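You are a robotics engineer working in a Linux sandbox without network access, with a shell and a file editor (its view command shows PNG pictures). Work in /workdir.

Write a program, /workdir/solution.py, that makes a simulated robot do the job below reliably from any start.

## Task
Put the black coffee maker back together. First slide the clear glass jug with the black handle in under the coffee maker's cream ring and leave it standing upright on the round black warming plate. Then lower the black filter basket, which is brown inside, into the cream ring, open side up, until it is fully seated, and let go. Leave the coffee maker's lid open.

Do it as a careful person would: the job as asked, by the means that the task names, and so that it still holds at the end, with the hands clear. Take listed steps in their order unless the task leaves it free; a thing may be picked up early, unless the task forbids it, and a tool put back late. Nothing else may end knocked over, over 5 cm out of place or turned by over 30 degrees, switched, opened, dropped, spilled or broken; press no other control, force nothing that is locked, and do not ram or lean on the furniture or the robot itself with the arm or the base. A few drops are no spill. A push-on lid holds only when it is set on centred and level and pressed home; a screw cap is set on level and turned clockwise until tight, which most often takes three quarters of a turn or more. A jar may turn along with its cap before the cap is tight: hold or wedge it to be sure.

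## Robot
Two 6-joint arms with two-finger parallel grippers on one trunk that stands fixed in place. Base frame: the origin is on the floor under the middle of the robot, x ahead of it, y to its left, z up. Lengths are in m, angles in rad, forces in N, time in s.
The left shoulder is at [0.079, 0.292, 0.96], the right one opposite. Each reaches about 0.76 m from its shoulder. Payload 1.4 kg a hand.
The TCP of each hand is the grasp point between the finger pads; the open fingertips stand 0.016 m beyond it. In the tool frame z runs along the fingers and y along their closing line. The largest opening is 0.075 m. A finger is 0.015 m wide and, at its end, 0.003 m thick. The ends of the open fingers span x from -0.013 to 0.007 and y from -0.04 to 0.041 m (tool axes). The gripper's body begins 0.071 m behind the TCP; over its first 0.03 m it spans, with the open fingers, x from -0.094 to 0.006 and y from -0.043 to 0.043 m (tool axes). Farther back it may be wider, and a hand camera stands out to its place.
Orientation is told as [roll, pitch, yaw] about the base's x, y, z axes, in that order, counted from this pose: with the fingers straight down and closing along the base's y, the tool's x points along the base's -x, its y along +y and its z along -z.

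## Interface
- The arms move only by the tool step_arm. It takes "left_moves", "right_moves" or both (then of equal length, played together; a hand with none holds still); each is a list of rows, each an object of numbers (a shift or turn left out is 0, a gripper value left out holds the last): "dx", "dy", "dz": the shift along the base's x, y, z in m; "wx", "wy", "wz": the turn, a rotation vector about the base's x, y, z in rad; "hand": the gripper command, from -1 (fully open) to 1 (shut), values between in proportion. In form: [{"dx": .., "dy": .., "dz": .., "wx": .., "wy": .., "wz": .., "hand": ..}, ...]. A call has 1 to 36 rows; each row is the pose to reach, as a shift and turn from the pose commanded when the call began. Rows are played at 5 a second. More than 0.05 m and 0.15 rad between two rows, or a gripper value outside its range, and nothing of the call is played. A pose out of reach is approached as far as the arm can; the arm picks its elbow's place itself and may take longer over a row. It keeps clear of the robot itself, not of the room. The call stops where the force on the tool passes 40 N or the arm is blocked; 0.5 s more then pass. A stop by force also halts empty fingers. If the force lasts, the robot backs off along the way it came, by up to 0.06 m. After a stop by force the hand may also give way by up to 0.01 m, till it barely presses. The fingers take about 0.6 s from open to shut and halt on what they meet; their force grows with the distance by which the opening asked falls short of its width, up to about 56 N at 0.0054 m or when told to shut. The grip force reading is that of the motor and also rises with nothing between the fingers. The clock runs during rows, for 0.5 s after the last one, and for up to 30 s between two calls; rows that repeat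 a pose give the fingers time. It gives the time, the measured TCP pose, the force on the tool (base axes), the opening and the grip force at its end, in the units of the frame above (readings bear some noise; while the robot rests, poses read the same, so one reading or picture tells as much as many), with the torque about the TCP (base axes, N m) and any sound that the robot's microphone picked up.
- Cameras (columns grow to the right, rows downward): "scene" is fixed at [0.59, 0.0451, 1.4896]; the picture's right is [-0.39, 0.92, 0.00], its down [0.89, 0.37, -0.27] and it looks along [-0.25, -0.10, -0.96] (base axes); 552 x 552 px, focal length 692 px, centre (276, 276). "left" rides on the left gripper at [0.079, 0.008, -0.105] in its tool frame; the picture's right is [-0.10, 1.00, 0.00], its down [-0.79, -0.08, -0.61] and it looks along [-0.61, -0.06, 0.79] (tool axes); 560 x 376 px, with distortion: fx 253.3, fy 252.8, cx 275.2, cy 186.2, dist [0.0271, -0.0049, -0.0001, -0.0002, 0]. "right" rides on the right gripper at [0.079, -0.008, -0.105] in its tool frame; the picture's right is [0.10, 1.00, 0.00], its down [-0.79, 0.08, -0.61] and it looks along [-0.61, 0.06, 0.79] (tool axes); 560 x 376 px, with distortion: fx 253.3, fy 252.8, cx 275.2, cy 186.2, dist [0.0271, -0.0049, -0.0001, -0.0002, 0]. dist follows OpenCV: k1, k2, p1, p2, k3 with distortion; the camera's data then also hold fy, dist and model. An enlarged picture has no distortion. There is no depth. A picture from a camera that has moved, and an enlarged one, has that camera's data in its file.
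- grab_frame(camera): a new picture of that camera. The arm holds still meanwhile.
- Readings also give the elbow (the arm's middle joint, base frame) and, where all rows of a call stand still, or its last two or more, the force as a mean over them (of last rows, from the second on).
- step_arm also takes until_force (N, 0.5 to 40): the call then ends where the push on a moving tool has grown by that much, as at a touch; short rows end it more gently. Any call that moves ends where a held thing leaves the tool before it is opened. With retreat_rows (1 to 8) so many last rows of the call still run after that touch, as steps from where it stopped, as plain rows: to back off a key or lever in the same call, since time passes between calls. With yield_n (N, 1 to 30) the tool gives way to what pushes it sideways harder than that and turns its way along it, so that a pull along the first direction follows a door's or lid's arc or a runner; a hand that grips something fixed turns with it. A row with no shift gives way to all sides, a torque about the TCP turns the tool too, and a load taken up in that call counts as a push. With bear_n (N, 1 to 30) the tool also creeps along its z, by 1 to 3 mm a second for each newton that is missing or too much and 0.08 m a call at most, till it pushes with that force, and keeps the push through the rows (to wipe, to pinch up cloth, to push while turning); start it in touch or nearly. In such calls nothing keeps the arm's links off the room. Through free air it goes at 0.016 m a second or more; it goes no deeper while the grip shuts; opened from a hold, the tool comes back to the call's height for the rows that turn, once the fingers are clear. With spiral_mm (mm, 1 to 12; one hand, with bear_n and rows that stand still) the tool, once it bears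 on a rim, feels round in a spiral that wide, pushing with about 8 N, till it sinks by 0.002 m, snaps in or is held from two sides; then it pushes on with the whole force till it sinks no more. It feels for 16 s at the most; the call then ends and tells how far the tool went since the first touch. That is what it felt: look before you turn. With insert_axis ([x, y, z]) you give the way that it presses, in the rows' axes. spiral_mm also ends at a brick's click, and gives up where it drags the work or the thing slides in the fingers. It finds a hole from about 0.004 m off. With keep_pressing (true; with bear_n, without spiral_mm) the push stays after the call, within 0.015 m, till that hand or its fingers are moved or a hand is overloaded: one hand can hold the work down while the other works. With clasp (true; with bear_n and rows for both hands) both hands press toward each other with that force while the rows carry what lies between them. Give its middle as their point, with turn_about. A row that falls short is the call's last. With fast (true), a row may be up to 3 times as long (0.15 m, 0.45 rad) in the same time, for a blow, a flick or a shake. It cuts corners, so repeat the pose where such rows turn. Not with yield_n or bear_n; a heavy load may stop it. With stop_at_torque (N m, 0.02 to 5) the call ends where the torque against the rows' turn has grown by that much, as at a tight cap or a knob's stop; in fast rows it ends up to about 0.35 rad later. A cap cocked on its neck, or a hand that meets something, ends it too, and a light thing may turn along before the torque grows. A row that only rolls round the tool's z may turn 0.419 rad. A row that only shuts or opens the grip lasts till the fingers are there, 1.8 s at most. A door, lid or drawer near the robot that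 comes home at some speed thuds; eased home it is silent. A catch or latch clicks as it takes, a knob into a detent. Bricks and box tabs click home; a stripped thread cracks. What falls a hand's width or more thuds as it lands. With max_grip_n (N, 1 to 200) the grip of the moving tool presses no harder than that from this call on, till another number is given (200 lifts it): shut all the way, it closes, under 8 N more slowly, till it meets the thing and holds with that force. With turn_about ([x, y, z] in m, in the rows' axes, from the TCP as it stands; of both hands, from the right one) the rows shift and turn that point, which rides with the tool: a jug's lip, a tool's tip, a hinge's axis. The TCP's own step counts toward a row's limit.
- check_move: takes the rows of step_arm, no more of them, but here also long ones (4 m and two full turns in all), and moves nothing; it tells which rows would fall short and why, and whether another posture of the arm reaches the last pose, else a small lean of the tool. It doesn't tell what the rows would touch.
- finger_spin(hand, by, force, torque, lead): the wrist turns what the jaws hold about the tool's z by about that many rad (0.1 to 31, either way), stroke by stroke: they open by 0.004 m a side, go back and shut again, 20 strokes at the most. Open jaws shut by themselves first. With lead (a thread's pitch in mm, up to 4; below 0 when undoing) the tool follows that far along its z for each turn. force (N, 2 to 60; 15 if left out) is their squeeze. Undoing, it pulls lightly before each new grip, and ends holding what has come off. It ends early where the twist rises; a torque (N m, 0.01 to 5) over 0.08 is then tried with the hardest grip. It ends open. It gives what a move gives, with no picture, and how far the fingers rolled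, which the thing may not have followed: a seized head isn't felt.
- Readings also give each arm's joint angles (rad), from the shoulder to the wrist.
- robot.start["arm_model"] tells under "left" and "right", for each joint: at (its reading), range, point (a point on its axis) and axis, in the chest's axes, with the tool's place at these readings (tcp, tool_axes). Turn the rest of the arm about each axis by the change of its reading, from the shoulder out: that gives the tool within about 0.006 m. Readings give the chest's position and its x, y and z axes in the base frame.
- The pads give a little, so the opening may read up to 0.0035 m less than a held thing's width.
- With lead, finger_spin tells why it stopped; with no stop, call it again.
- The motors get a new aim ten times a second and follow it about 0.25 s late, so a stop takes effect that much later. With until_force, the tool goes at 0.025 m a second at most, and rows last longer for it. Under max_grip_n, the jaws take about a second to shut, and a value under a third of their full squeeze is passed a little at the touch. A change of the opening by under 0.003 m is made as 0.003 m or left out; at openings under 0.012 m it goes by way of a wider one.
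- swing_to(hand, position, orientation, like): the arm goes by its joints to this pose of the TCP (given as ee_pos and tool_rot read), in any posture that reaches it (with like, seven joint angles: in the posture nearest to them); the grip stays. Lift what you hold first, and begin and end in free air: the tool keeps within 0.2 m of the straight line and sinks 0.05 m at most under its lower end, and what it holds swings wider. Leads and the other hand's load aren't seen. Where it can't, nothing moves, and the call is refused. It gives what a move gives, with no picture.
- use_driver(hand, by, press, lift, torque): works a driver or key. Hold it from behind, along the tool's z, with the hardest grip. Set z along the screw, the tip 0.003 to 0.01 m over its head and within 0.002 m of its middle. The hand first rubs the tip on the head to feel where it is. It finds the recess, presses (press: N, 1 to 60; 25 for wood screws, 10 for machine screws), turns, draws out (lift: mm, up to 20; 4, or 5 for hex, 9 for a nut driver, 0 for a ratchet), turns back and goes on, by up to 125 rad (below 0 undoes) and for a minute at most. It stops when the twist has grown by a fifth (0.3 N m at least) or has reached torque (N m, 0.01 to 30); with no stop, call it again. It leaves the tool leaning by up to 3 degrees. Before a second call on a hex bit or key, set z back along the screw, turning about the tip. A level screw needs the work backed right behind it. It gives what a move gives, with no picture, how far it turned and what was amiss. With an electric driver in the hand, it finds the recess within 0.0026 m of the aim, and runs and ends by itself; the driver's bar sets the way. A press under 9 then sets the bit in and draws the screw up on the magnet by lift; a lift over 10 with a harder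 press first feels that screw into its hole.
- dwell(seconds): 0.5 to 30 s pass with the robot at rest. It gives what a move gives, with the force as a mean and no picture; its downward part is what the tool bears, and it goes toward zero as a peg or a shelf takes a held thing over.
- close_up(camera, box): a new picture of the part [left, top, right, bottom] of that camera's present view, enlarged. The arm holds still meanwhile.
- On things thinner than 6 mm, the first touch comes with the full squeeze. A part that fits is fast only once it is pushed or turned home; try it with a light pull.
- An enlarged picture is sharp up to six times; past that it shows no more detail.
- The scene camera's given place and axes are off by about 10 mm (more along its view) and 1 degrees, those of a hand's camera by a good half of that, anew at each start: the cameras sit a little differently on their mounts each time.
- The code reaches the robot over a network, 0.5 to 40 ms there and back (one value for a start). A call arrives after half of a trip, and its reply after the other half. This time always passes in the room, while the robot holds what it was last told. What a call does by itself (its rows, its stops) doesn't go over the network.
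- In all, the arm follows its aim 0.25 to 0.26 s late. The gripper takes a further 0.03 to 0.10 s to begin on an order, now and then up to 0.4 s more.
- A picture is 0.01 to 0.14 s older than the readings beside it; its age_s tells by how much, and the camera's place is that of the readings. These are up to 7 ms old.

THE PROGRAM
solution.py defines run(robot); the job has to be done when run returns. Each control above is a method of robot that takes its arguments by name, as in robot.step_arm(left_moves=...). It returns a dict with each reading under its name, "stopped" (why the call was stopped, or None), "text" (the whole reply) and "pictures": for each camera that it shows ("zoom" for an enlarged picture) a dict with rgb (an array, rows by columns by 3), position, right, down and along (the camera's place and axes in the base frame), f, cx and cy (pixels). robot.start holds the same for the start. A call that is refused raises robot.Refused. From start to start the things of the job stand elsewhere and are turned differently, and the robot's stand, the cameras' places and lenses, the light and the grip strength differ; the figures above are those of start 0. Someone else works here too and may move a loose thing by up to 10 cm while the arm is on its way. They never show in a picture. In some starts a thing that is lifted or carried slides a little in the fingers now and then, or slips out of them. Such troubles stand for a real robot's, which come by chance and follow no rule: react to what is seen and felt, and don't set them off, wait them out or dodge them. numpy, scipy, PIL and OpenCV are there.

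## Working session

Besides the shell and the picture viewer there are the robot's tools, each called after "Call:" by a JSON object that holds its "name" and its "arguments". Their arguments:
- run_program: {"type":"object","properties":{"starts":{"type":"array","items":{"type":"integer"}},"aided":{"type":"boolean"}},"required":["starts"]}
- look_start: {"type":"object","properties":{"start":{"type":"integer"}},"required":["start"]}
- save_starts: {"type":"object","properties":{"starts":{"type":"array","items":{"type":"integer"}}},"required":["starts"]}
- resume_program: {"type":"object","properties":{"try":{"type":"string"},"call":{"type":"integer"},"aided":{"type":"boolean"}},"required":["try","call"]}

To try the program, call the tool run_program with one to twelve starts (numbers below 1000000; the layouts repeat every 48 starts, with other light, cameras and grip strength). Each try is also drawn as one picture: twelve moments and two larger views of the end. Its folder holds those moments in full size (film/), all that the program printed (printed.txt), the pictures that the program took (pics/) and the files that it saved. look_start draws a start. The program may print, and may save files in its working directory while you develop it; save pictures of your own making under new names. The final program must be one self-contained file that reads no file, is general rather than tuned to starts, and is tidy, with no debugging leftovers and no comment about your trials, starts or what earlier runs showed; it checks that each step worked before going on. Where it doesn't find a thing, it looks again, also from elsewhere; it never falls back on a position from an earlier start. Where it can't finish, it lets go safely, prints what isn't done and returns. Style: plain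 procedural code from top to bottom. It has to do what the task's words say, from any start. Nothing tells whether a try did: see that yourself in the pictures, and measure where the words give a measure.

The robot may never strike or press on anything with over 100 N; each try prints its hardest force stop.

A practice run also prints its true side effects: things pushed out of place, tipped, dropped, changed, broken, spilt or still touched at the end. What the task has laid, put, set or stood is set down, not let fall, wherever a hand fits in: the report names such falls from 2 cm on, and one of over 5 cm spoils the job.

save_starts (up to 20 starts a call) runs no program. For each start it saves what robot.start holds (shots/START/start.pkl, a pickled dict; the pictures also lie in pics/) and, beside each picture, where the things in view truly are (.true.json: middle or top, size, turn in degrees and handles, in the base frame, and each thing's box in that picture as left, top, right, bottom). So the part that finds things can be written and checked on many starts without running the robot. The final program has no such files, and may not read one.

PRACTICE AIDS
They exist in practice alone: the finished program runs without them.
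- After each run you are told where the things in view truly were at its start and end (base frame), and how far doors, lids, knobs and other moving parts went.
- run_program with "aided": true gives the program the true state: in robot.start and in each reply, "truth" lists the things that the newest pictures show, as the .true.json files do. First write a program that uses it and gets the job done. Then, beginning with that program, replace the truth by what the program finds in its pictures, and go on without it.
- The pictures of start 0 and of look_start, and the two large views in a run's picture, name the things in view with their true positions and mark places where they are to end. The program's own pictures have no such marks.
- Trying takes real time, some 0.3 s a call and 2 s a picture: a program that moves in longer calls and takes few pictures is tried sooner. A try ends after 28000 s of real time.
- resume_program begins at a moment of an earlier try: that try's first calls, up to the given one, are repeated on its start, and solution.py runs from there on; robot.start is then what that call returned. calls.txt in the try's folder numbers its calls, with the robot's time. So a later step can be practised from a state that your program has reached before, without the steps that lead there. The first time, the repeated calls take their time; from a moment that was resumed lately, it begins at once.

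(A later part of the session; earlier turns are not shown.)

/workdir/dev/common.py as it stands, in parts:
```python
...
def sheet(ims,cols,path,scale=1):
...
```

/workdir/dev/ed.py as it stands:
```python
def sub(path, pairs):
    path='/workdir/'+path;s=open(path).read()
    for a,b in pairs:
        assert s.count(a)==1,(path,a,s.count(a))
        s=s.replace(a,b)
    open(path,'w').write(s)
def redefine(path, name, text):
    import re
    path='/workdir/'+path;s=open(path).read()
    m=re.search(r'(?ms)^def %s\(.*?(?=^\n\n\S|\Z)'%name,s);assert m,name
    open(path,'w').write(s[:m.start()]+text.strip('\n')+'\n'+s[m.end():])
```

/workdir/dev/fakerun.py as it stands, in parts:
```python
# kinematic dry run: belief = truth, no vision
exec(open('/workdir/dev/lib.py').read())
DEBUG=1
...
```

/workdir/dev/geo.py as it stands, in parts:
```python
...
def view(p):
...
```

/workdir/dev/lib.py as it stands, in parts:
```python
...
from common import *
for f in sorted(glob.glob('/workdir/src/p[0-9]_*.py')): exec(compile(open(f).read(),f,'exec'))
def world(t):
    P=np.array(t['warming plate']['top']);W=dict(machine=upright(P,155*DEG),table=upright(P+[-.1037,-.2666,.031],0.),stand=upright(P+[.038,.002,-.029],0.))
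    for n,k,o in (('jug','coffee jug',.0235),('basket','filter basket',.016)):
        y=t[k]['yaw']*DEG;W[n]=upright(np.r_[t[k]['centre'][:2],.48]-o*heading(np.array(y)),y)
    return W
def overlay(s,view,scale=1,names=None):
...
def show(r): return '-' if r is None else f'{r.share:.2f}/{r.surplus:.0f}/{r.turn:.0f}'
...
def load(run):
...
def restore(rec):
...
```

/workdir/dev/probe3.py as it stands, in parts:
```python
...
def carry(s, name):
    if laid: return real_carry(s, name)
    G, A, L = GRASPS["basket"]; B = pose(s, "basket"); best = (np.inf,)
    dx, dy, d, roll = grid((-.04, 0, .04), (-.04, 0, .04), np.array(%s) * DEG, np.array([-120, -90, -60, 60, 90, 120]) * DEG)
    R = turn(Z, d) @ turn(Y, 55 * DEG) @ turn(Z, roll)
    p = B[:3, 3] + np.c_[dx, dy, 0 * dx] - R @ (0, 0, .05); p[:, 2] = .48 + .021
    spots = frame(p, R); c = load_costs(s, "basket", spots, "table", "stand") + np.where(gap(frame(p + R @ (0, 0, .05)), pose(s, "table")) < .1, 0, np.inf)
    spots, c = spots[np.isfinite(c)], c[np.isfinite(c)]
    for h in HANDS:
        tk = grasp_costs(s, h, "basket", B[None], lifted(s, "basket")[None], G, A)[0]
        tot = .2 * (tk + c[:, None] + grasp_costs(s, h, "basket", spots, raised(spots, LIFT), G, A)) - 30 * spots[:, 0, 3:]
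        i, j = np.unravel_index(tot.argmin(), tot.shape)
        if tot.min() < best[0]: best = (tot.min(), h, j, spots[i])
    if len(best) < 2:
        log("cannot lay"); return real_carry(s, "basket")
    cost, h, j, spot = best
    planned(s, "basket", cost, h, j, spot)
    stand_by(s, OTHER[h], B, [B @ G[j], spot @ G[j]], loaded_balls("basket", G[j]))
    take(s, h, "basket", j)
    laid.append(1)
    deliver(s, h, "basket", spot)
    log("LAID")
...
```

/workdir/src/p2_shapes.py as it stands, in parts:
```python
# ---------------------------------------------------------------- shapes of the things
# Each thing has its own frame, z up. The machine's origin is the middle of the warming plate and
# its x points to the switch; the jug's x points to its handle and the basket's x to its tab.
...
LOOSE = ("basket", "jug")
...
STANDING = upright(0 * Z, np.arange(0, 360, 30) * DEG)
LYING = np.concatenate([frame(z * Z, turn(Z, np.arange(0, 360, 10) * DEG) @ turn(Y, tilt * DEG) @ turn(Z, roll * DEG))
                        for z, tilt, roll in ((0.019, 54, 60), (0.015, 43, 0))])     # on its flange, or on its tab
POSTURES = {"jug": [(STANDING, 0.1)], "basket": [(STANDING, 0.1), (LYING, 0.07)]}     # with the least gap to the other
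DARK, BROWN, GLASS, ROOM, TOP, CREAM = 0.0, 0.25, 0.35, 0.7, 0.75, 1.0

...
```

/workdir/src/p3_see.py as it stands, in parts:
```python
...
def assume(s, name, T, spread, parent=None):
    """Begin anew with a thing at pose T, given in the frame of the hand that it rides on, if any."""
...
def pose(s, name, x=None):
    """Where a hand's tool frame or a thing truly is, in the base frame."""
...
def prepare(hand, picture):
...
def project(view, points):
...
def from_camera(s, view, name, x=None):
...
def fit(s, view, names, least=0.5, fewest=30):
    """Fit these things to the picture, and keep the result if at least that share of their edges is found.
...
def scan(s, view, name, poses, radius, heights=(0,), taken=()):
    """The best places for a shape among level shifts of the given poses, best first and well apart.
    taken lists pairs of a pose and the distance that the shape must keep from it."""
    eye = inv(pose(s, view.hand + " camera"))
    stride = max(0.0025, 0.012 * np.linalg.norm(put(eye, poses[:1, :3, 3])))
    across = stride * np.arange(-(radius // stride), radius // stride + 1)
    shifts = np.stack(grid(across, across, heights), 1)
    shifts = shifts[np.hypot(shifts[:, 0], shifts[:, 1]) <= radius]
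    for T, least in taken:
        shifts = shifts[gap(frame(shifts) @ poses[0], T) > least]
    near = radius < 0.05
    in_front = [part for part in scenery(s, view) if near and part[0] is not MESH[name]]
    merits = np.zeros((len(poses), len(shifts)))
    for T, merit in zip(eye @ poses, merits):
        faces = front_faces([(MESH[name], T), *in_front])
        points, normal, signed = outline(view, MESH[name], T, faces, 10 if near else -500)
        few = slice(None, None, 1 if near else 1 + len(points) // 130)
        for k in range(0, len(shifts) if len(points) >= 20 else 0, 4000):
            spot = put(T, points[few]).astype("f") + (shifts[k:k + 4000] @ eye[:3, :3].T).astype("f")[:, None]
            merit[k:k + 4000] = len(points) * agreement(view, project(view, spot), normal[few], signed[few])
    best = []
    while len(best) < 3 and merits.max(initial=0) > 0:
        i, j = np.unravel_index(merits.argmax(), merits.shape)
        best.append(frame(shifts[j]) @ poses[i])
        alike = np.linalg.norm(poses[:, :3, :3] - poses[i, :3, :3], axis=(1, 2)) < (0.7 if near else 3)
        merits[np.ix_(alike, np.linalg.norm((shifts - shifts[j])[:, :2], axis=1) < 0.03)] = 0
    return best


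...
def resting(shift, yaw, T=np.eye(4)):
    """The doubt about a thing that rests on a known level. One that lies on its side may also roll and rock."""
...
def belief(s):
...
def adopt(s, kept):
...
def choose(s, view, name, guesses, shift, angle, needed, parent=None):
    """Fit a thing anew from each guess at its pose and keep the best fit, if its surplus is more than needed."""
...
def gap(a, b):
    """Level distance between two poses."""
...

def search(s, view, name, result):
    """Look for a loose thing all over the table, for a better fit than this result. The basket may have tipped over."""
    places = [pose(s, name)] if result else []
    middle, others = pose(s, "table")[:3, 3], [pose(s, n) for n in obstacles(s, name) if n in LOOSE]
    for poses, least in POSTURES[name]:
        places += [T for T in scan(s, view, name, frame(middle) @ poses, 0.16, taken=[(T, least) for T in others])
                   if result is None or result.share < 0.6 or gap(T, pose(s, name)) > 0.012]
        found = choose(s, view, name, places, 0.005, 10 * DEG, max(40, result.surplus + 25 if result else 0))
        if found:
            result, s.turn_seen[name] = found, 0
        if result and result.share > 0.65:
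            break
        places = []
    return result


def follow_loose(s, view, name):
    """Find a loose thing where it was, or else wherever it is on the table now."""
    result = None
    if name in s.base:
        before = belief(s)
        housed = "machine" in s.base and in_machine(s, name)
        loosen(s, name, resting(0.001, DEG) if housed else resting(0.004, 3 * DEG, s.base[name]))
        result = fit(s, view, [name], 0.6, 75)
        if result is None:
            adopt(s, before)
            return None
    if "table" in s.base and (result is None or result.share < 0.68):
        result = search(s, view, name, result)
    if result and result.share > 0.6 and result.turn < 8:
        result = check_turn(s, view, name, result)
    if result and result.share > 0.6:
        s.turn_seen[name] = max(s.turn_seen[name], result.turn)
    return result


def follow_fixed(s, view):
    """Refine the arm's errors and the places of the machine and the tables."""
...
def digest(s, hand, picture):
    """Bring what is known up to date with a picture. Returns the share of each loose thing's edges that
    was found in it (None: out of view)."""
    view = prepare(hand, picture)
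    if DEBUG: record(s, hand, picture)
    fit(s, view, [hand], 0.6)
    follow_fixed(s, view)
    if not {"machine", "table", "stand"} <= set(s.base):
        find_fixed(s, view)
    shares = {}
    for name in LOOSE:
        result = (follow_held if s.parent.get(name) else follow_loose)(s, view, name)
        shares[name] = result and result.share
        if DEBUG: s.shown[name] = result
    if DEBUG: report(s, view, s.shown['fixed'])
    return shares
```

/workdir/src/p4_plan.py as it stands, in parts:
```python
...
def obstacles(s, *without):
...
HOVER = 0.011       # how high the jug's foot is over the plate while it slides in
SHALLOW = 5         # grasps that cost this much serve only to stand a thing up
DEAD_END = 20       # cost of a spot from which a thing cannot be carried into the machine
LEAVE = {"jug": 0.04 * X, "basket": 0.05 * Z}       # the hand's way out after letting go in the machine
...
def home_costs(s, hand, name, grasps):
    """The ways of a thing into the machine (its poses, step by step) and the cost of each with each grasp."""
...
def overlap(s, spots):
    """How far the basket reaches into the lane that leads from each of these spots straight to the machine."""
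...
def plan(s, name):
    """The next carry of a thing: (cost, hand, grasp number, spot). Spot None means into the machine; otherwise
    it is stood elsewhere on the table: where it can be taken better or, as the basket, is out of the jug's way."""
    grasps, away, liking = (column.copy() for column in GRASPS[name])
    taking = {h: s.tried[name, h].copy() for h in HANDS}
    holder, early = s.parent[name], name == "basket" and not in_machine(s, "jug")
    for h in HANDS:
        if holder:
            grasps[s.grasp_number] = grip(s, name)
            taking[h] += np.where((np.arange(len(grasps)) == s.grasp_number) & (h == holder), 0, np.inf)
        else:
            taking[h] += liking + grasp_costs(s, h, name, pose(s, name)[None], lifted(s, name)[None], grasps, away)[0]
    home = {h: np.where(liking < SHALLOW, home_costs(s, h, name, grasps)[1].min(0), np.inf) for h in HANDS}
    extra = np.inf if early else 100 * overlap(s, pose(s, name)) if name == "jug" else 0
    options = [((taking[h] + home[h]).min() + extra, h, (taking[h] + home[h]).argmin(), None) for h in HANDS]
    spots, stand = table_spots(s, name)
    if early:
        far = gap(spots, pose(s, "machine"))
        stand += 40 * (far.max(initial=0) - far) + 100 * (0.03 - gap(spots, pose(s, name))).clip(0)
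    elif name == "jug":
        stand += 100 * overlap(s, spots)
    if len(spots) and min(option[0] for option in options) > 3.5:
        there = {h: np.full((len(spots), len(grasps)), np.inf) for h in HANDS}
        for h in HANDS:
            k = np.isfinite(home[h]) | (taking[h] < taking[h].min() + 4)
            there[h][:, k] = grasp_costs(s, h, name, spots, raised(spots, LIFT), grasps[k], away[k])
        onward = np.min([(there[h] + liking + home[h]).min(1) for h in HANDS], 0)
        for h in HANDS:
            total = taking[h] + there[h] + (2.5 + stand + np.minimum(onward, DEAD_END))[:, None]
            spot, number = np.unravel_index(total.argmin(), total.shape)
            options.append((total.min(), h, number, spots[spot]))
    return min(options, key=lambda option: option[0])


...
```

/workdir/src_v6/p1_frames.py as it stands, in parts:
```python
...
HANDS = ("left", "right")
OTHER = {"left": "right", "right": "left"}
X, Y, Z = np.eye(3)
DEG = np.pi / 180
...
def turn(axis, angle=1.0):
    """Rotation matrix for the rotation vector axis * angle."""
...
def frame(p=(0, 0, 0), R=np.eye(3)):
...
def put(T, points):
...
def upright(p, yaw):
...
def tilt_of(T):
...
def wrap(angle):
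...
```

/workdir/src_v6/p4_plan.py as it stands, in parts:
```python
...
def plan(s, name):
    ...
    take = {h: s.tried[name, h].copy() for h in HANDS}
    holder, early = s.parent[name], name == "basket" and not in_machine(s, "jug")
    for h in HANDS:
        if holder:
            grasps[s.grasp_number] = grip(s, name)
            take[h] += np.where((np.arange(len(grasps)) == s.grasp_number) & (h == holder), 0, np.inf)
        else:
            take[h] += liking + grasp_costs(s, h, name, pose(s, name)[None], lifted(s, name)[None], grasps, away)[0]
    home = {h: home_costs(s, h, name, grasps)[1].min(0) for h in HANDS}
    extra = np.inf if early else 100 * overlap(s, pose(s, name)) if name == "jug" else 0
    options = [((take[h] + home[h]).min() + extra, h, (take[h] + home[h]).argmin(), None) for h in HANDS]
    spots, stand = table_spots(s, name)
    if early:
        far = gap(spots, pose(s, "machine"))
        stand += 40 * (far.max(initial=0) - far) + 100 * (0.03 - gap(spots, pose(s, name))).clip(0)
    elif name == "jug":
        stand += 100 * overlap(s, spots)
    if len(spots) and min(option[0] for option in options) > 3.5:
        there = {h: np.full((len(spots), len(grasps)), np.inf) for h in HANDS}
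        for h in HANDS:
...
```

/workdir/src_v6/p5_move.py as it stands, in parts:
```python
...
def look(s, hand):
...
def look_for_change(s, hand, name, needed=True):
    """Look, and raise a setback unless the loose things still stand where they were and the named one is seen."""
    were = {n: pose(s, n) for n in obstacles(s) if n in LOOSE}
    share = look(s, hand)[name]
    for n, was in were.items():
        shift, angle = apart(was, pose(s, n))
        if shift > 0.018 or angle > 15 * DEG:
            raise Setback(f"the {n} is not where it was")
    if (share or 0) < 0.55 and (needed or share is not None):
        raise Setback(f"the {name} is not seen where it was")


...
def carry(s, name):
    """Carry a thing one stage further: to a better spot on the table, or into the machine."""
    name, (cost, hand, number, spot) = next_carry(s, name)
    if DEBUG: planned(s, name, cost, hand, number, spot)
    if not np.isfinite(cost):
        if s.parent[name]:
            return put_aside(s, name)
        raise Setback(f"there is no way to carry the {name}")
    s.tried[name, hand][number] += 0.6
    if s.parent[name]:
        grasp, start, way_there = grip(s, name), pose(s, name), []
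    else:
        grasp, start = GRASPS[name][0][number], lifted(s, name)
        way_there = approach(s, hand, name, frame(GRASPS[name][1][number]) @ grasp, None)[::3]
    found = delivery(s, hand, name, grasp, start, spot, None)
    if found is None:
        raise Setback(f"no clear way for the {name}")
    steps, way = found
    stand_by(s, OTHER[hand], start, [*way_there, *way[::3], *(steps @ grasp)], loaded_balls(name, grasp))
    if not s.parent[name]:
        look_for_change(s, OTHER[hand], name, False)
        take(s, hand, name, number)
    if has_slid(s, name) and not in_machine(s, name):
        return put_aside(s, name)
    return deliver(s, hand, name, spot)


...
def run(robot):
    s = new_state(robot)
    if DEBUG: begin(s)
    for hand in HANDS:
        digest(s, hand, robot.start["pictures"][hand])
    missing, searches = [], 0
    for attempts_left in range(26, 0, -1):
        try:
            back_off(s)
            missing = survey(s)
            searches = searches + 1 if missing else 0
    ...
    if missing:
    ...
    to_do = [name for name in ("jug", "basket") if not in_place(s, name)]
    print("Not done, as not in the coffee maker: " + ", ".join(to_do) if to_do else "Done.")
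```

View /workdir/view/o.png

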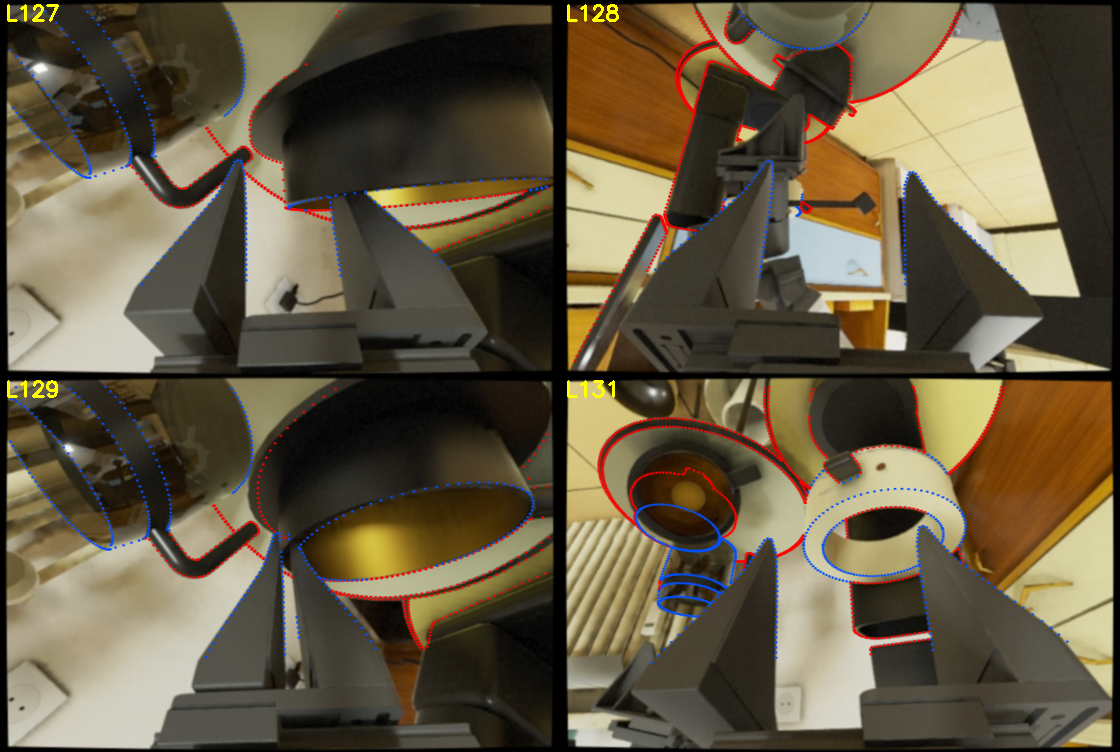

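```bash
cd /workdir && grep "^L13[3-9]\|^L14" runs/028_start8/log.txt | cut -c1-110; python - <<'E'
exec(open('dev/lib.py').read())
REC,M=load('028_start8')
DEBUG=2
for i in (130,131,132):
    s,p=restore(REC[i]);print('L',i);digest(s,REC[i]['hand'],p)
E
```

```text
L14 c31 r F0.90/157/73 b0.93/157/14 j0.84/98/37 M[-5 -1]-0 J[-9 -1 0]0 t0/0 B[-9 0 0]-2 t0/0
L133 c318 l F0.85/493/80 b0.79/115/14 j0.74/67/0 M[-6 -1]-0 J[-6 -4 1]0 t0/0 B[-7 0 2]-1 t52/51
L 130
   choose basket [ 0.4   -0.047  0.48 ] 95 0.31/-81/-12 40
   choose basket [ 0.4   -0.048  0.48 ] 60 0.33/-71/-3 40
   choose basket [ 0.374 -0.091  0.48 ] 180 0.25/-74/-1 40
   choose basket [ 0.408 -0.078  0.48 ] 120 0.19/-137/-8 40
   choose basket [ 0.394 -0.059  0.495] 90 0.62/48/0 40
   choose basket [ 0.563 -0.127  0.499] 41 0.37/-23/-6 40
   choose basket [ 0.402 -0.099  0.495] 90 0.36/-68/0 40
right F 0.80/223/46 b 0.33/-73/-5 j 0.91/94/24
L 131
   choose basket [ 0.4   -0.047  0.48 ] 95 0.45/-21/-5 40
   choose basket [ 0.398 -0.026  0.48 ] 120 0.46/-20/-7 40
   choose basket [0.404 0.016 0.48 ] 60 0.25/-112/-2 40
   choose basket [ 0.434 -0.105  0.48 ] 150 0.35/-68/-7 40
   choose basket [ 0.37  -0.046  0.495] 40 0.49/-6/5 40
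   choose basket [ 0.411 -0.052  0.495] 120 0.43/-31/-10 40
   choose basket [ 0.429 -0.022  0.495] 150 0.31/-82/-10 40
left F 0.88/544/78 b 0.47/-14/-3 j 0.75/104/16
L 132
   choose basket [ 0.4   -0.047  0.48 ] 95 0.30/-81/-4 40
   choose basket [0.507 0.017 0.48 ] -30 0.53/9/0 40
   choose basket [ 0.408 -0.047  0.48 ] -30 0.31/-80/-10 40
   choose basket [ 0.378 -0.047  0.48 ] -30 0.24/-110/-13 40
   choose basket [ 0.397 -0.054  0.495] 90 0.50/0/0 40
   choose basket [0.524 0.02  0.495] 110 0.14/-50/0 40
   choose basket [ 0.364 -0.054  0.495] 90 0.27/-62/0 40
right F 0.81/322/23 b 0.32/-73/1 j -
```

```bash
cd /workdir && python - <<'E'
exec(open('dev/ed.py').read())
sub('src/p2_shapes.py',[("""                        for z, tilt, roll in ((0.019, 54, 60), (0.015, 43, 0))])     # on its flange, or on its tab
""","""                        for z, tilt, roll in ((0.019, 54, 55), (0.019, 54, -55), (0.015, 43, 0))])      # on its side
""")])
sub('src/p3_see.py',[("""        result = fit(s, view, [name], 0.6, 75)
""","""        middle = put(from_camera(s, view, name), 0.06 * Z[None])[0]
        close = middle[2] < 0.2 and (abs(project(view, middle) - view.centre) < 0.42 * view.size).all()
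        result = fit(s, view, [name], 0.6, 35 if close else 75)
""")])
sub('src/p5_move.py',[("""    share = look(s, hand)[name]
    for n, was in were.items():""","""    share = look(s, hand)[name]
    if share is None and needed:
        share = look(s, OTHER[hand])[name]
    for n, was in were.items():"""),
("    s.tried[name, hand][number] += 0.6\n","    s.tried[name, hand][number] += 0.6 + s.tried[name, hand][number]\n")])
E
python - <<'E'
exec(open('/workdir/dev/lib.py').read())
DEBUG=1
for run,idx in (('028_start8',(130,131,132)),('028_start0',(6,97)),('028_start1',(5,9)),('028_start7',(5,6,7))):
    REC,M=load(run)
    for i in idx:
        s,p=restore(REC[i]);print(run,i,end=' ');t=time.time();digest(s,REC[i]['hand'],p)
        tr=REC[i]['truth'];off=pose(s,'machine')[:3,3]-tr['warming plate']['top']
        print('      err',((put(pose(s,'basket'),np.array([[.016,0,.046]]))[0]-tr['filter basket']['centre']-off)*1e3).round(),round(tilt_of(pose(s,'basket'))/DEG),f'{time.time()-t:.1f}s')
E
```

```text
028_start8 130 right F 0.80/223/46 b 0.33/-73/-5 j 0.92/94/22
      err [ -8. -10.   9.] 0 6.0s
028_start8 131 left F 0.88/544/78 b 0.47/-14/-3 j 0.75/104/16
      err [ -8. -10.   9.] 0 2.8s
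028_start8 132 right F 0.81/322/23 b 0.32/-73/1 j -
      err [ -8. -10.  10.] 0 5.7s
028_start0 6 left F - b 0.73/31/4 j 0.87/87/2
      err [-3.  3.  0.] 0 1.4s
028_start0 97 left F 0.94/36/5 b 0.63/15/0 j -
      err [-6.  2.  1.] 56 10.1s
028_start1 5 left F 0.77/90/43 b 0.87/37/1 j 0.84/80/0
      err [-1.  0.  0.] 0 1.5s
028_start1 9 left F 0.75/83/47 b 0.89/39/0 j 0.87/88/0
      err [-1.  1.  0.] 0 1.5s
028_start7 5 left F 0.68/52/30 b 0.85/144/1 j 0.78/88/17
      err [-4.  4.  0.] 0 1.0s
028_start7 6 left F 0.62/22/0 b 0.76/28/0 j 0.71/46/0
      err [-4.  4.  0.] 0 1.5s
028_start7 7 right F 0.83/308/48 b 0.87/135/9 j 0.76/120/3
      err [-5.  4.  1.] 0 1.0s
```

```bash
cd /workdir && python - <<'E'
exec(open('/workdir/dev/lib.py').read())
np.set_printoptions(precision=3,suppress=True,linewidth=150)
DEBUG=1
REC,M=load('028_start8')
s,p=restore(REC[133]);digest(s,'left',p);B=pose(s,'basket');print(B[:3,3],Rotation.from_matrix(B[:3,:3]).as_euler('ZYZ',degrees=True))
ims=[]
for i in (130,131,132):
    s,p=restore(REC[i]);h=REC[i]['hand'];v=prepare(h,p);fit(s,v,[h],.6);follow_fixed(s,v)
    g=scan(s,v,'basket',frame(pose(s,'table')[:3,3])@LYING,.16,taken=[(pose(s,'jug'),.07)])
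    for T in g: print('  guess',T[:3,3],Rotation.from_matrix(T[:3,:3]).as_euler('ZYZ',degrees=True).round())
    print(i,show(choose(s,v,'basket',[B],.005,10*DEG,0)),pose(s,'basket')[:3,3]);ims.append(overlay(s,v,1,['basket']))
sheet(ims,3,'/workdir/view/o.png')
E
```

```text
left F 0.85/493/80 b 0.51/7/-2 j 0.76/66/0
[ 0.4   -0.047  0.48 ] [95.12  0.    0.  ]
  guess [ 0.394 -0.059  0.495] [90. 43.  0.]
  guess [ 0.551 -0.139  0.499] [-30.  54. -55.]
  guess [ 0.402 -0.099  0.495] [90. 43.  0.]
130 - [ 0.4   -0.047  0.48 ]
  guess [ 0.37  -0.046  0.495] [40. 43.  0.]
  guess [ 0.411 -0.052  0.495] [120.  43.   0.]
  guess [ 0.429 -0.022  0.495] [150.  43.   0.]
131 - [ 0.4   -0.047  0.48 ]
  guess [ 0.397 -0.054  0.495] [90. 43.  0.]
  guess [0.524 0.02  0.495] [110.  43.   0.]
  guess [ 0.414 -0.087  0.499] [140.  54. -55.]
132 - [ 0.4   -0.047  0.48 ]<sys>:0: UserWarning: Gimbal lock detected. Setting third angle to zero since it is not possible to uniquely determine all angles.
```

View /workdir/view/o.png

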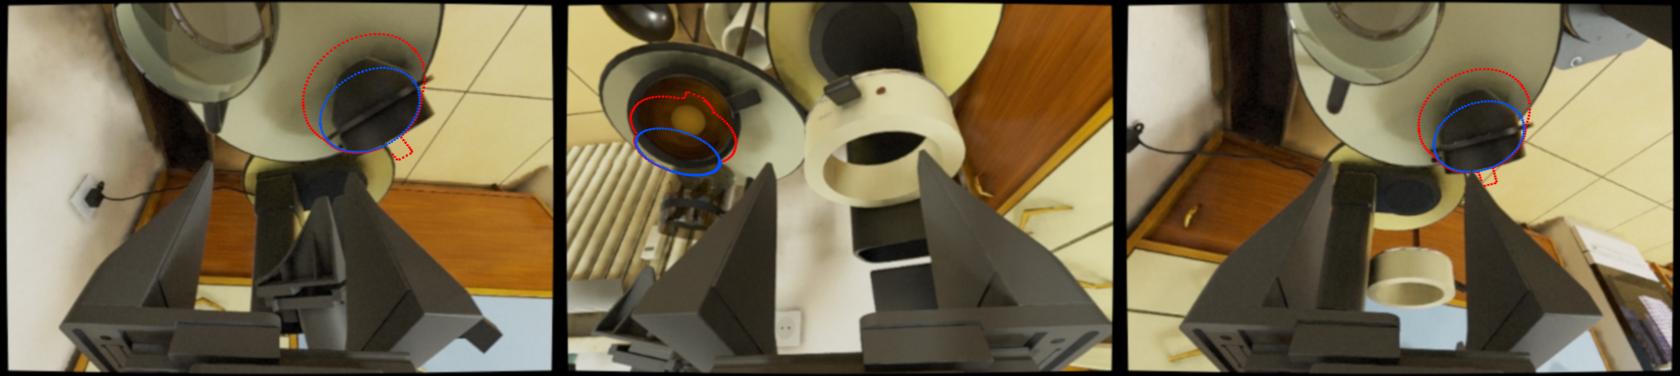

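```bash
cd /workdir && python - <<'E' 2>&1 | grep -v Warn
exec(open('/workdir/dev/lib.py').read())
np.set_printoptions(precision=3,suppress=True,linewidth=150)
DEBUG=1
REC,M=load('028_start8')
eul=lambda T:Rotation.from_matrix(T[:3,:3]).as_euler('ZYZ',degrees=True).round()
s,p=restore(REC[126]);print('before',eul(pose(s,'basket')),pose(s,'basket')[:3,3])
s,p=restore(REC[131]);v=prepare('left',p);fit(s,v,['left'],.6);follow_fixed(s,v)
c=np.array([.413,-.02,.517])+[-.006,-.001,0];G=[]
for d in range(0,360,10):
  for r in range(-180,180,10):
    R=turn(Z,d*DEG)@turn(Y,51*DEG)@turn(Z,r*DEG)
    if abs(wrap(np.arctan2(R[1,0],R[0,0])-34*DEG))<6*DEG and abs((c-R@(.016,0,.046))[2]-.497)<.004: G.append(frame(c-R@(.016,0,.046),R))
print(show(choose(s,v,'basket',G,.005,10*DEG,0)));B=pose(s,'basket');print(eul(B),B[:3,3])
for i in (130,131,132,133):
    s,p=restore(REC[i]);h=REC[i]['hand'];v=prepare(h,p);fit(s,v,[h],.6);follow_fixed(s,v);b=belief(s)
    print(i,'true guess',show(choose(s,v,'basket',[B],.005,10*DEG,0)));adopt(s,b)
    for k in range(3):
        g=scan(s,v,'basket',frame(pose(s,'table')[:3,3])@LYING[36*k:36*k+36],.16,taken=[(pose(s,'jug'),.07)])[:1]
        print('   ',g[0][:3,3],eul(g[0]),show(choose(s,v,'basket',g,.005,10*DEG,0)));adopt(s,b)
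E
```

```text
before [38. 51. 45.] [ 0.424 -0.057  0.498]
0.79/119/14
[ 90.  51. -44.] [ 0.395 -0.062  0.498]
130 true guess 0.87/87/6
    [ 0.563 -0.127  0.499] [-30.  54.  55.] -
    [ 0.398 -0.067  0.499] [ 90.  54. -55.] 0.76/72/-3
    [ 0.393 -0.058  0.495] [90. 43.  0.] 0.62/53/0
131 true guess 0.80/123/16
    [ 0.375 -0.064  0.499] [60. 54. 55.] -
    [ 0.429 -0.046  0.499] [150.  54. -55.] -
    [ 0.369 -0.046  0.495] [40. 43.  0.] -
132 true guess 0.88/94/12
    [ 0.397 -0.066  0.499] [90. 54. 55.] 0.72/63/-5
    [ 0.397 -0.066  0.499] [ 90.  54. -55.] 0.73/62/-3
    [ 0.397 -0.058  0.495] [90. 43.  0.] -
133 true guess 0.80/123/14
    [ 0.404 -0.069  0.499] [100.  54.  55.] 0.72/87/-9
    [ 0.404 -0.069  0.499] [100.  54. -55.] 0.79/120/16
    [ 0.367 -0.044  0.495] [40. 43.  0.] -
```

```bash
cd /workdir && python - <<'E'
import re
p='/workdir/src/p2_shapes.py';s=open(p).read()
a=s.index('LYING = ');b=s.index('DARK, BROWN')
s=s[:a]+'''LYING = [upright(z * Z, np.arange(0, 360, 10) * DEG) @ frame(R=turn(Y, tilt * DEG) @ turn(Z, roll * DEG))
         for z, tilt, roll in ((0.018, 51, 45), (0.018, 51, -45), (0.019, 55, 120), (0.015, 43, 0))]
POSTURES = {"jug": [(STANDING, 0.1)],       # how a thing can rest, and the least gap to the other one then
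            "basket": [(STANDING, 0.1)] + [(poses, 0.07) for poses in LYING]}
'''+s[b:]
open(p,'w').write(s)
E
cat > dev/findlying.py <<'E'
# every logged look at a tipped basket: is it found from a stale standing belief?
exec(open('/workdir/dev/lib.py').read())
DEBUG=1
def report(*a): pass
for run in sys.argv[1:]:
    REC,M=load(run);o=[];n=0
    for i,rec in enumerate(REC):
        tr=rec['truth'];t=tr.get('filter basket')
        if not t or t['tilt']<35 or rec['state']['parent'].get('basket') or t['centre'][2]>.53: continue
        s,p=restore(rec);off=pose(s,'machine')[:3,3]-tr['warming plate']['top'];c=t['centre']+off
        if np.linalg.norm(pose(s,rec['hand'])[:3,3]-c)<.14: continue
        n+=1
        if n>9: break
        assume(s,'basket',upright((c[0]+.03,c[1]-.04,.48),1.),resting(.002,.02));t0=time.time();sh=digest(s,rec['hand'],p)['basket']
        e=np.linalg.norm(put(pose(s,'basket'),np.array([[.016,0,.046]]))[0]-c)*1e3
        o.append(f'{i}:'+('-' if sh is None else f'{sh:.2f}/{e:.0f}mm' if sh>.6 else 'MISS'))
    print(run,*o,flush=True)
E
export OMP_NUM_THREADS=1; python dev/findlying.py 028_start8 026_start52 027_start52 025_start57 > /tmp/a.txt 2>&1 & python dev/findlying.py 028_start0 026_start28 027_start66 028_start7 > /tmp/b.txt 2>&1; wait; cat /tmp/a.txt /tmp/b.txt | cut -c1-220
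```

```text
028_start8 17:0.82/2mm 18:0.84/4mm 19:MISS 20:MISS 21:MISS 22:0.81/9mm 23:0.76/7mm 24:0.76/28mm 25:-
026_start52 5:MISS 6:0.86/27mm 7:MISS 8:0.90/27mm 9:0.78/1mm 10:0.86/2mm 11:- 12:0.93/2mm 13:MISS
027_start52 6:0.65/14mm 7:MISS 8:MISS 9:0.81/31mm 10:MISS 11:- 13:0.83/36mm 15:0.83/34mm 16:0.76/11mm
025_start57 39:0.77/31mm 40:0.69/24mm 41:0.87/28mm 42:- 43:0.78/31mm 44:- 45:0.86/4mm 46:0.79/11mm 47:0.87/4mm
028_start0 91:0.74/172mm 92:0.65/76mm 93:0.88/4mm 94:MISS 95:0.73/5mm 98:MISS 99:0.91/5mm 100:MISS 101:0.77/5mm
026_start28 68:0.64/13mm 69:0.65/22mm 70:0.88/4mm 71:0.80/10mm 72:0.88/4mm 73:- 74:0.62/13mm 75:0.71/11mm 76:0.64/15mm
027_start66 49:0.78/24mm 50:0.89/7mm 51:0.74/24mm 52:0.83/25mm 53:0.76/26mm
028_start7 97:0.76/5mm 98:0.83/2mm 99:0.87/2mm 100:0.63/10mm 101:0.87/5mm
```

```bash
cd /workdir && sed -i "s#glob.glob('/workdir/src/p\[0-9\]_\*.py')#glob.glob('/workdir/'+__import__('os').environ.get('SRC','src')+'/p[0-9]_*.py')#" dev/lib.py && export OMP_NUM_THREADS=1 SRC=src_v6; python dev/findlying.py 028_start8 026_start52 027_start52 025_start57 > /tmp/a.txt 2>&1 & python dev/findlying.py 028_start0 026_start28 027_start66 028_start7 > /tmp/b.txt 2>&1; wait; cat /tmp/a.txt /tmp/b.txt | cut -c1-220; unset SRC; python - <<'E' 2>&1 | grep -v Warn
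exec(open('/workdir/dev/lib.py').read())
eul=lambda T:Rotation.from_matrix(T[:3,:3]).as_euler('ZYZ',degrees=True).round()
for run,i in (('027_start52',30),('027_start66',53),('028_start0',96),('028_start7',101),('028_start8',126)):
    REC,M=load(run);s,p=restore(REC[i]);print(run,eul(pose(s,'basket')),pose(s,'basket')[:3,3].round(3))
E
```

```text
028_start8 17:MISS 18:MISS 19:MISS 20:MISS 21:MISS 22:0.84/4mm 23:0.90/2mm 24:MISS 25:-
026_start52 5:MISS 6:0.73/221mm 7:0.81/1mm 8:0.91/2mm 9:0.78/1mm 10:0.86/2mm 11:- 12:0.92/2mm 13:0.82/2mm
027_start52 6:0.79/15mm 7:MISS 8:0.77/9mm 9:0.83/8mm 10:MISS 11:- 13:0.65/20mm 15:0.75/39mm 16:MISS
025_start57 39:0.69/35mm 40:0.84/25mm 41:MISS 42:- 43:0.86/4mm 44:- 45:0.82/33mm 46:0.78/31mm 47:0.84/33mm
028_start0 91:0.73/173mm 92:MISS 93:0.92/5mm 94:MISS 95:0.75/5mm 98:MISS 99:0.85/10mm 100:MISS 101:0.78/6mm
026_start28 68:0.87/3mm 69:0.89/7mm 70:0.87/4mm 71:0.88/8mm 72:0.91/5mm 73:- 74:0.92/4mm 75:0.84/7mm 76:0.83/4mm
027_start66 49:MISS 50:0.83/29mm 51:0.80/9mm 52:0.86/32mm 53:0.75/29mm
028_start7 97:MISS 98:MISS 99:0.81/4mm 100:0.66/35mm 101:0.86/5mm
027_start52 [ 95.  55. -66.] [ 0.365 -0.146  0.499]
027_start66 [165.  50. -43.] [ 0.499 -0.153  0.496]
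028_start0 [38. 57. 69.] [ 0.482 -0.082  0.5  ]
028_start7 [35. 51. 41.] [ 0.41  -0.058  0.498]
028_start8 [38. 51. 45.] [ 0.424 -0.057  0.498]
```

```bash
cd /workdir && python - <<'E'
exec(open('dev/ed.py').read())
redefine('src/p3_see.py','search','''
def search(s, view, name, result):
    """Look for a loose thing all over the table, for a better fit than this result. The basket may have tipped over."""
    places = [pose(s, name)] if result else []
    middle, others = pose(s, "table")[:3, 3], [pose(s, n) for n in obstacles(s, name) if n in LOOSE]
    for postures, least in [([STANDING], 0.1)] + [(LYING, 0.07)] * (name == "basket"):
        places += [T for poses in postures
                   for T in scan(s, view, name, frame(middle) @ poses, 0.16, taken=[(T, least) for T in others])
                   if result is None or result.share < 0.6 or gap(T, pose(s, name)) > 0.012]
        found = choose(s, view, name, places, 0.005, 10 * DEG, max(40, result.surplus + 25 if result else 0))
        if found:
            result, s.turn_seen[name] = found, 0
        if result and result.share > 0.65:
            break
        places = []
    return result
''')
sub('src/p2_shapes.py',[('''POSTURES = {"jug": [(STANDING, 0.1)],       # how a thing can rest, and the least gap to the other one then
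            "basket": [(STANDING, 0.1)] + [(poses, 0.07) for poses in LYING]}
''',''),("(0.015, 43, 0))]\n","(0.015, 43, 0))]    # the basket\n")])
E
export OMP_NUM_THREADS=1; python dev/findlying.py 028_start8 026_start52 027_start52 025_start57 > /tmp/a.txt 2>&1 & python dev/findlying.py 028_start0 026_start28 027_start66 028_start7 > /tmp/b.txt 2>&1; wait; cat /tmp/a.txt /tmp/b.txt | cut -c1-220
python - <<'E'
exec(open('/workdir/dev/lib.py').read())
ims=[]
for run,i in (('028_start8',19),('026_start52',7),('027_start52',7),('028_start0',94),('027_start66',52),('025_start57',45)):
    REC,M=load(run);s,p=restore(REC[i]);digest(s,REC[i]['hand'],p);ims.append(overlay(s,prepare(REC[i]['hand'],p),1,['basket']))
sheet(ims,3,'/workdir/view/o.png')
E
```

```text
028_start8 17:0.84/2mm 18:0.83/4mm 19:MISS 20:MISS 21:MISS 22:0.86/14mm 23:0.76/7mm 24:0.76/28mm 25:-
026_start52 5:MISS 6:0.90/8mm 7:MISS 8:0.94/35mm 9:0.79/1mm 10:0.87/2mm 11:- 12:0.92/2mm 13:MISS
027_start52 6:0.65/14mm 7:MISS 8:MISS 9:0.84/13mm 10:MISS 11:- 13:0.83/36mm 15:0.85/17mm 16:0.76/11mm
025_start57 39:0.83/37mm 40:0.79/34mm 41:0.87/28mm 42:- 43:0.80/9mm 44:- 45:0.86/4mm 46:0.88/5mm 47:0.85/4mm
028_start0 91:0.74/172mm 92:0.65/76mm 93:0.91/5mm 94:MISS 95:0.77/16mm 98:MISS 99:0.91/5mm 100:MISS 101:0.77/5mm
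026_start28 68:0.87/4mm 69:0.87/6mm 70:0.88/4mm 71:0.90/6mm 72:0.88/4mm 73:- 74:0.92/9mm 75:0.86/8mm 76:0.85/4mm
027_start66 49:0.83/7mm 50:0.86/7mm 51:0.78/6mm 52:0.85/7mm 53:0.81/5mm
028_start7 97:0.76/5mm 98:0.90/18mm 99:0.87/2mm 100:0.76/25mm 101:0.87/5mm
```

View /workdir/view/o.png

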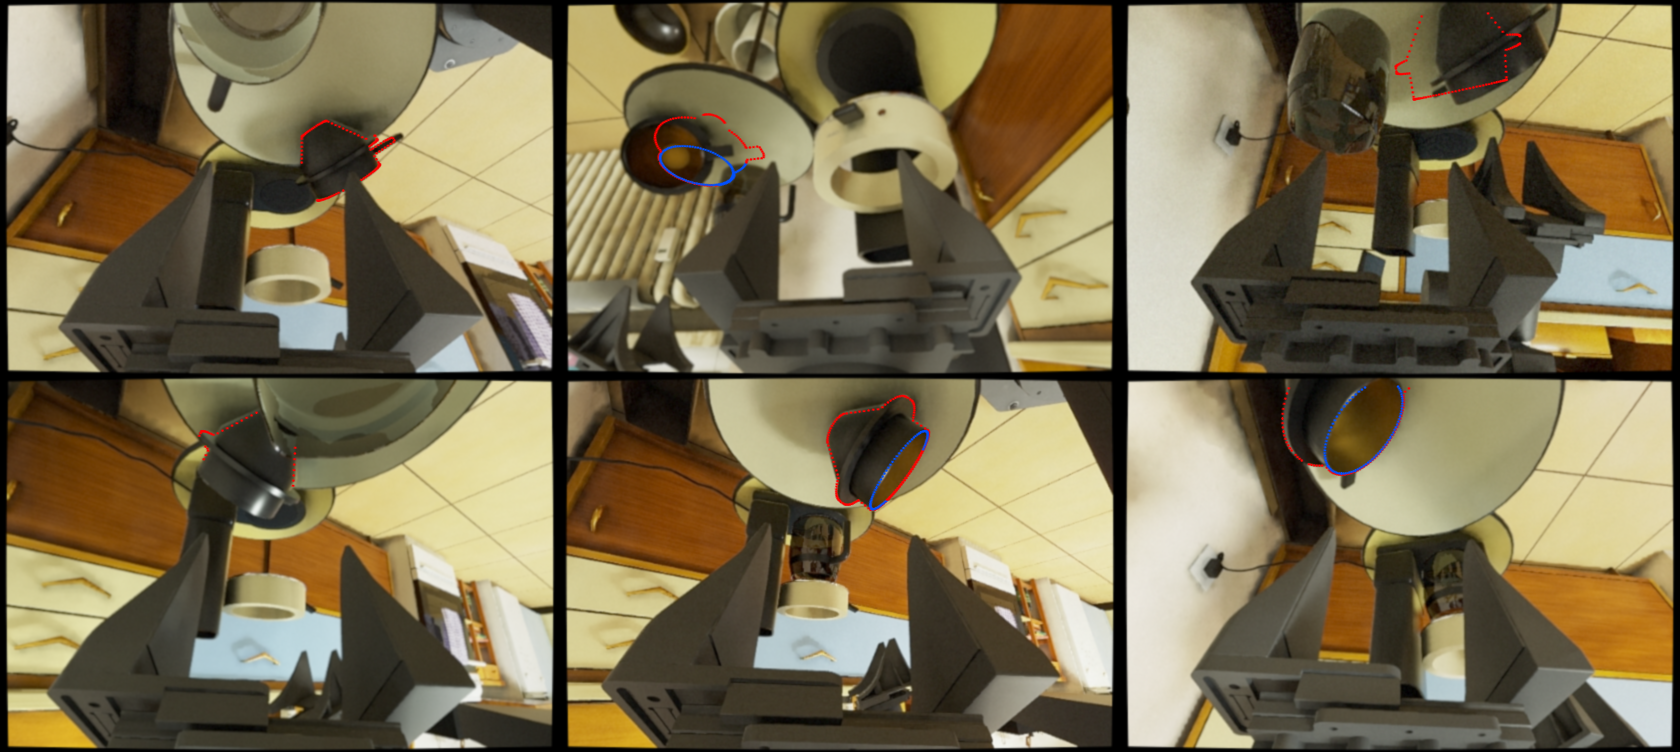

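```bash
cd /workdir && python - <<'E'
exec(open('dev/ed.py').read())
sub('src/p3_see.py',[("""    best = []
    while len(best) < 3""","""    best, turned = [], 0.7 if near or tilt_of(poses[0]) > 0.5 else 3
    while len(best) < 3"""),("< (0.7 if near else 3)","< turned")])
E
export OMP_NUM_THREADS=1; python dev/findlying.py 028_start8 026_start52 027_start52 025_start57 > /tmp/a.txt 2>&1 & python dev/findlying.py 028_start0 026_start28 027_start66 028_start7 > /tmp/b.txt 2>&1; wait; cat /tmp/a.txt /tmp/b.txt | cut -c1-220
```

```text
028_start8 17:0.84/2mm 18:0.84/4mm 19:0.89/3mm 20:0.79/4mm 21:MISS 22:0.86/14mm 23:0.76/7mm 24:0.80/3mm 25:-
026_start52 5:MISS 6:0.90/8mm 7:0.80/1mm 8:0.90/27mm 9:0.81/1mm 10:MISS 11:- 12:0.92/2mm 13:MISS
027_start52 6:0.79/15mm 7:MISS 8:0.78/10mm 9:0.81/31mm 10:MISS 11:- 13:0.89/11mm 15:0.83/34mm 16:0.77/11mm
025_start57 39:0.82/8mm 40:0.82/34mm 41:0.87/28mm 42:- 43:0.84/3mm 44:- 45:0.85/30mm 46:0.82/34mm 47:0.84/30mm
028_start0 91:MISS 92:0.65/76mm 93:0.91/5mm 94:MISS 95:0.77/16mm 98:MISS 99:0.91/5mm 100:MISS 101:0.77/5mm
026_start28 68:0.88/3mm 69:0.89/6mm 70:0.87/4mm 71:0.90/6mm 72:0.88/4mm 73:- 74:0.90/4mm 75:0.86/8mm 76:0.86/3mm
027_start66 49:0.78/24mm 50:0.86/7mm 51:0.78/6mm 52:0.85/7mm 53:0.81/5mm
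028_start7 97:0.76/5mm 98:0.83/2mm 99:0.87/3mm 100:0.78/24mm 101:0.87/5mm
```

```bash
cd /workdir && python - <<'E'
exec(open('dev/ed.py').read())
sub('src/p4_plan.py',[
("""SHALLOW = 5         # grasps that cost this much serve only to stand a thing up
""",""),
("""    home = {h: np.where(liking < SHALLOW, home_costs(s, h, name, grasps)[1].min(0), np.inf) for h in HANDS}
    extra = np.inf if early else 100 * overlap(s, pose(s, name)) if name == "jug" else 0
""","""    home = {h: home_costs(s, h, name, grasps)[1].min(0) for h in HANDS}
    lying = not holder and tilt_of(pose(s, name)) > 30 * DEG
    extra = np.inf if early or lying else 100 * overlap(s, pose(s, name)) if name == "jug" else 0
"""),
("""            k = np.isfinite(home[h]) | (taking[h] < taking[h].min() + 4)
""","""            k = np.isfinite(np.minimum(taking[h], home[h]))
"""),
("""    it is stood elsewhere on the table: where it can be taken better or, as the basket, is out of the jug's way.""",
 """    it is stood upright on the table: where it can be taken better or, as the basket, is out of the jug's way."""),
])
sub('src/p5_move.py',[("""    print("Not done, as not""","""    for name in LOOSE:
        if s.parent.get(name):
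            print(f"The {name} is still held, as there was no safe way to set it down.")
    print("Not done, as not""")])
sub('dev/probe3.py',[("tk + c[:, None]","tk + np.where(L > 6, np.inf, 0) + c[:, None]"),("    cost, h, j, spot = best\n","    cost, h, j, spot = best\n    s.tried['basket', h][j] += 3\n"),("G, A)[0]\n","G, A)[0] + s.tried['basket', h]\n")])
E
python dev/probe3.py "[10,20,30]"
```

```text
1581 lines
```

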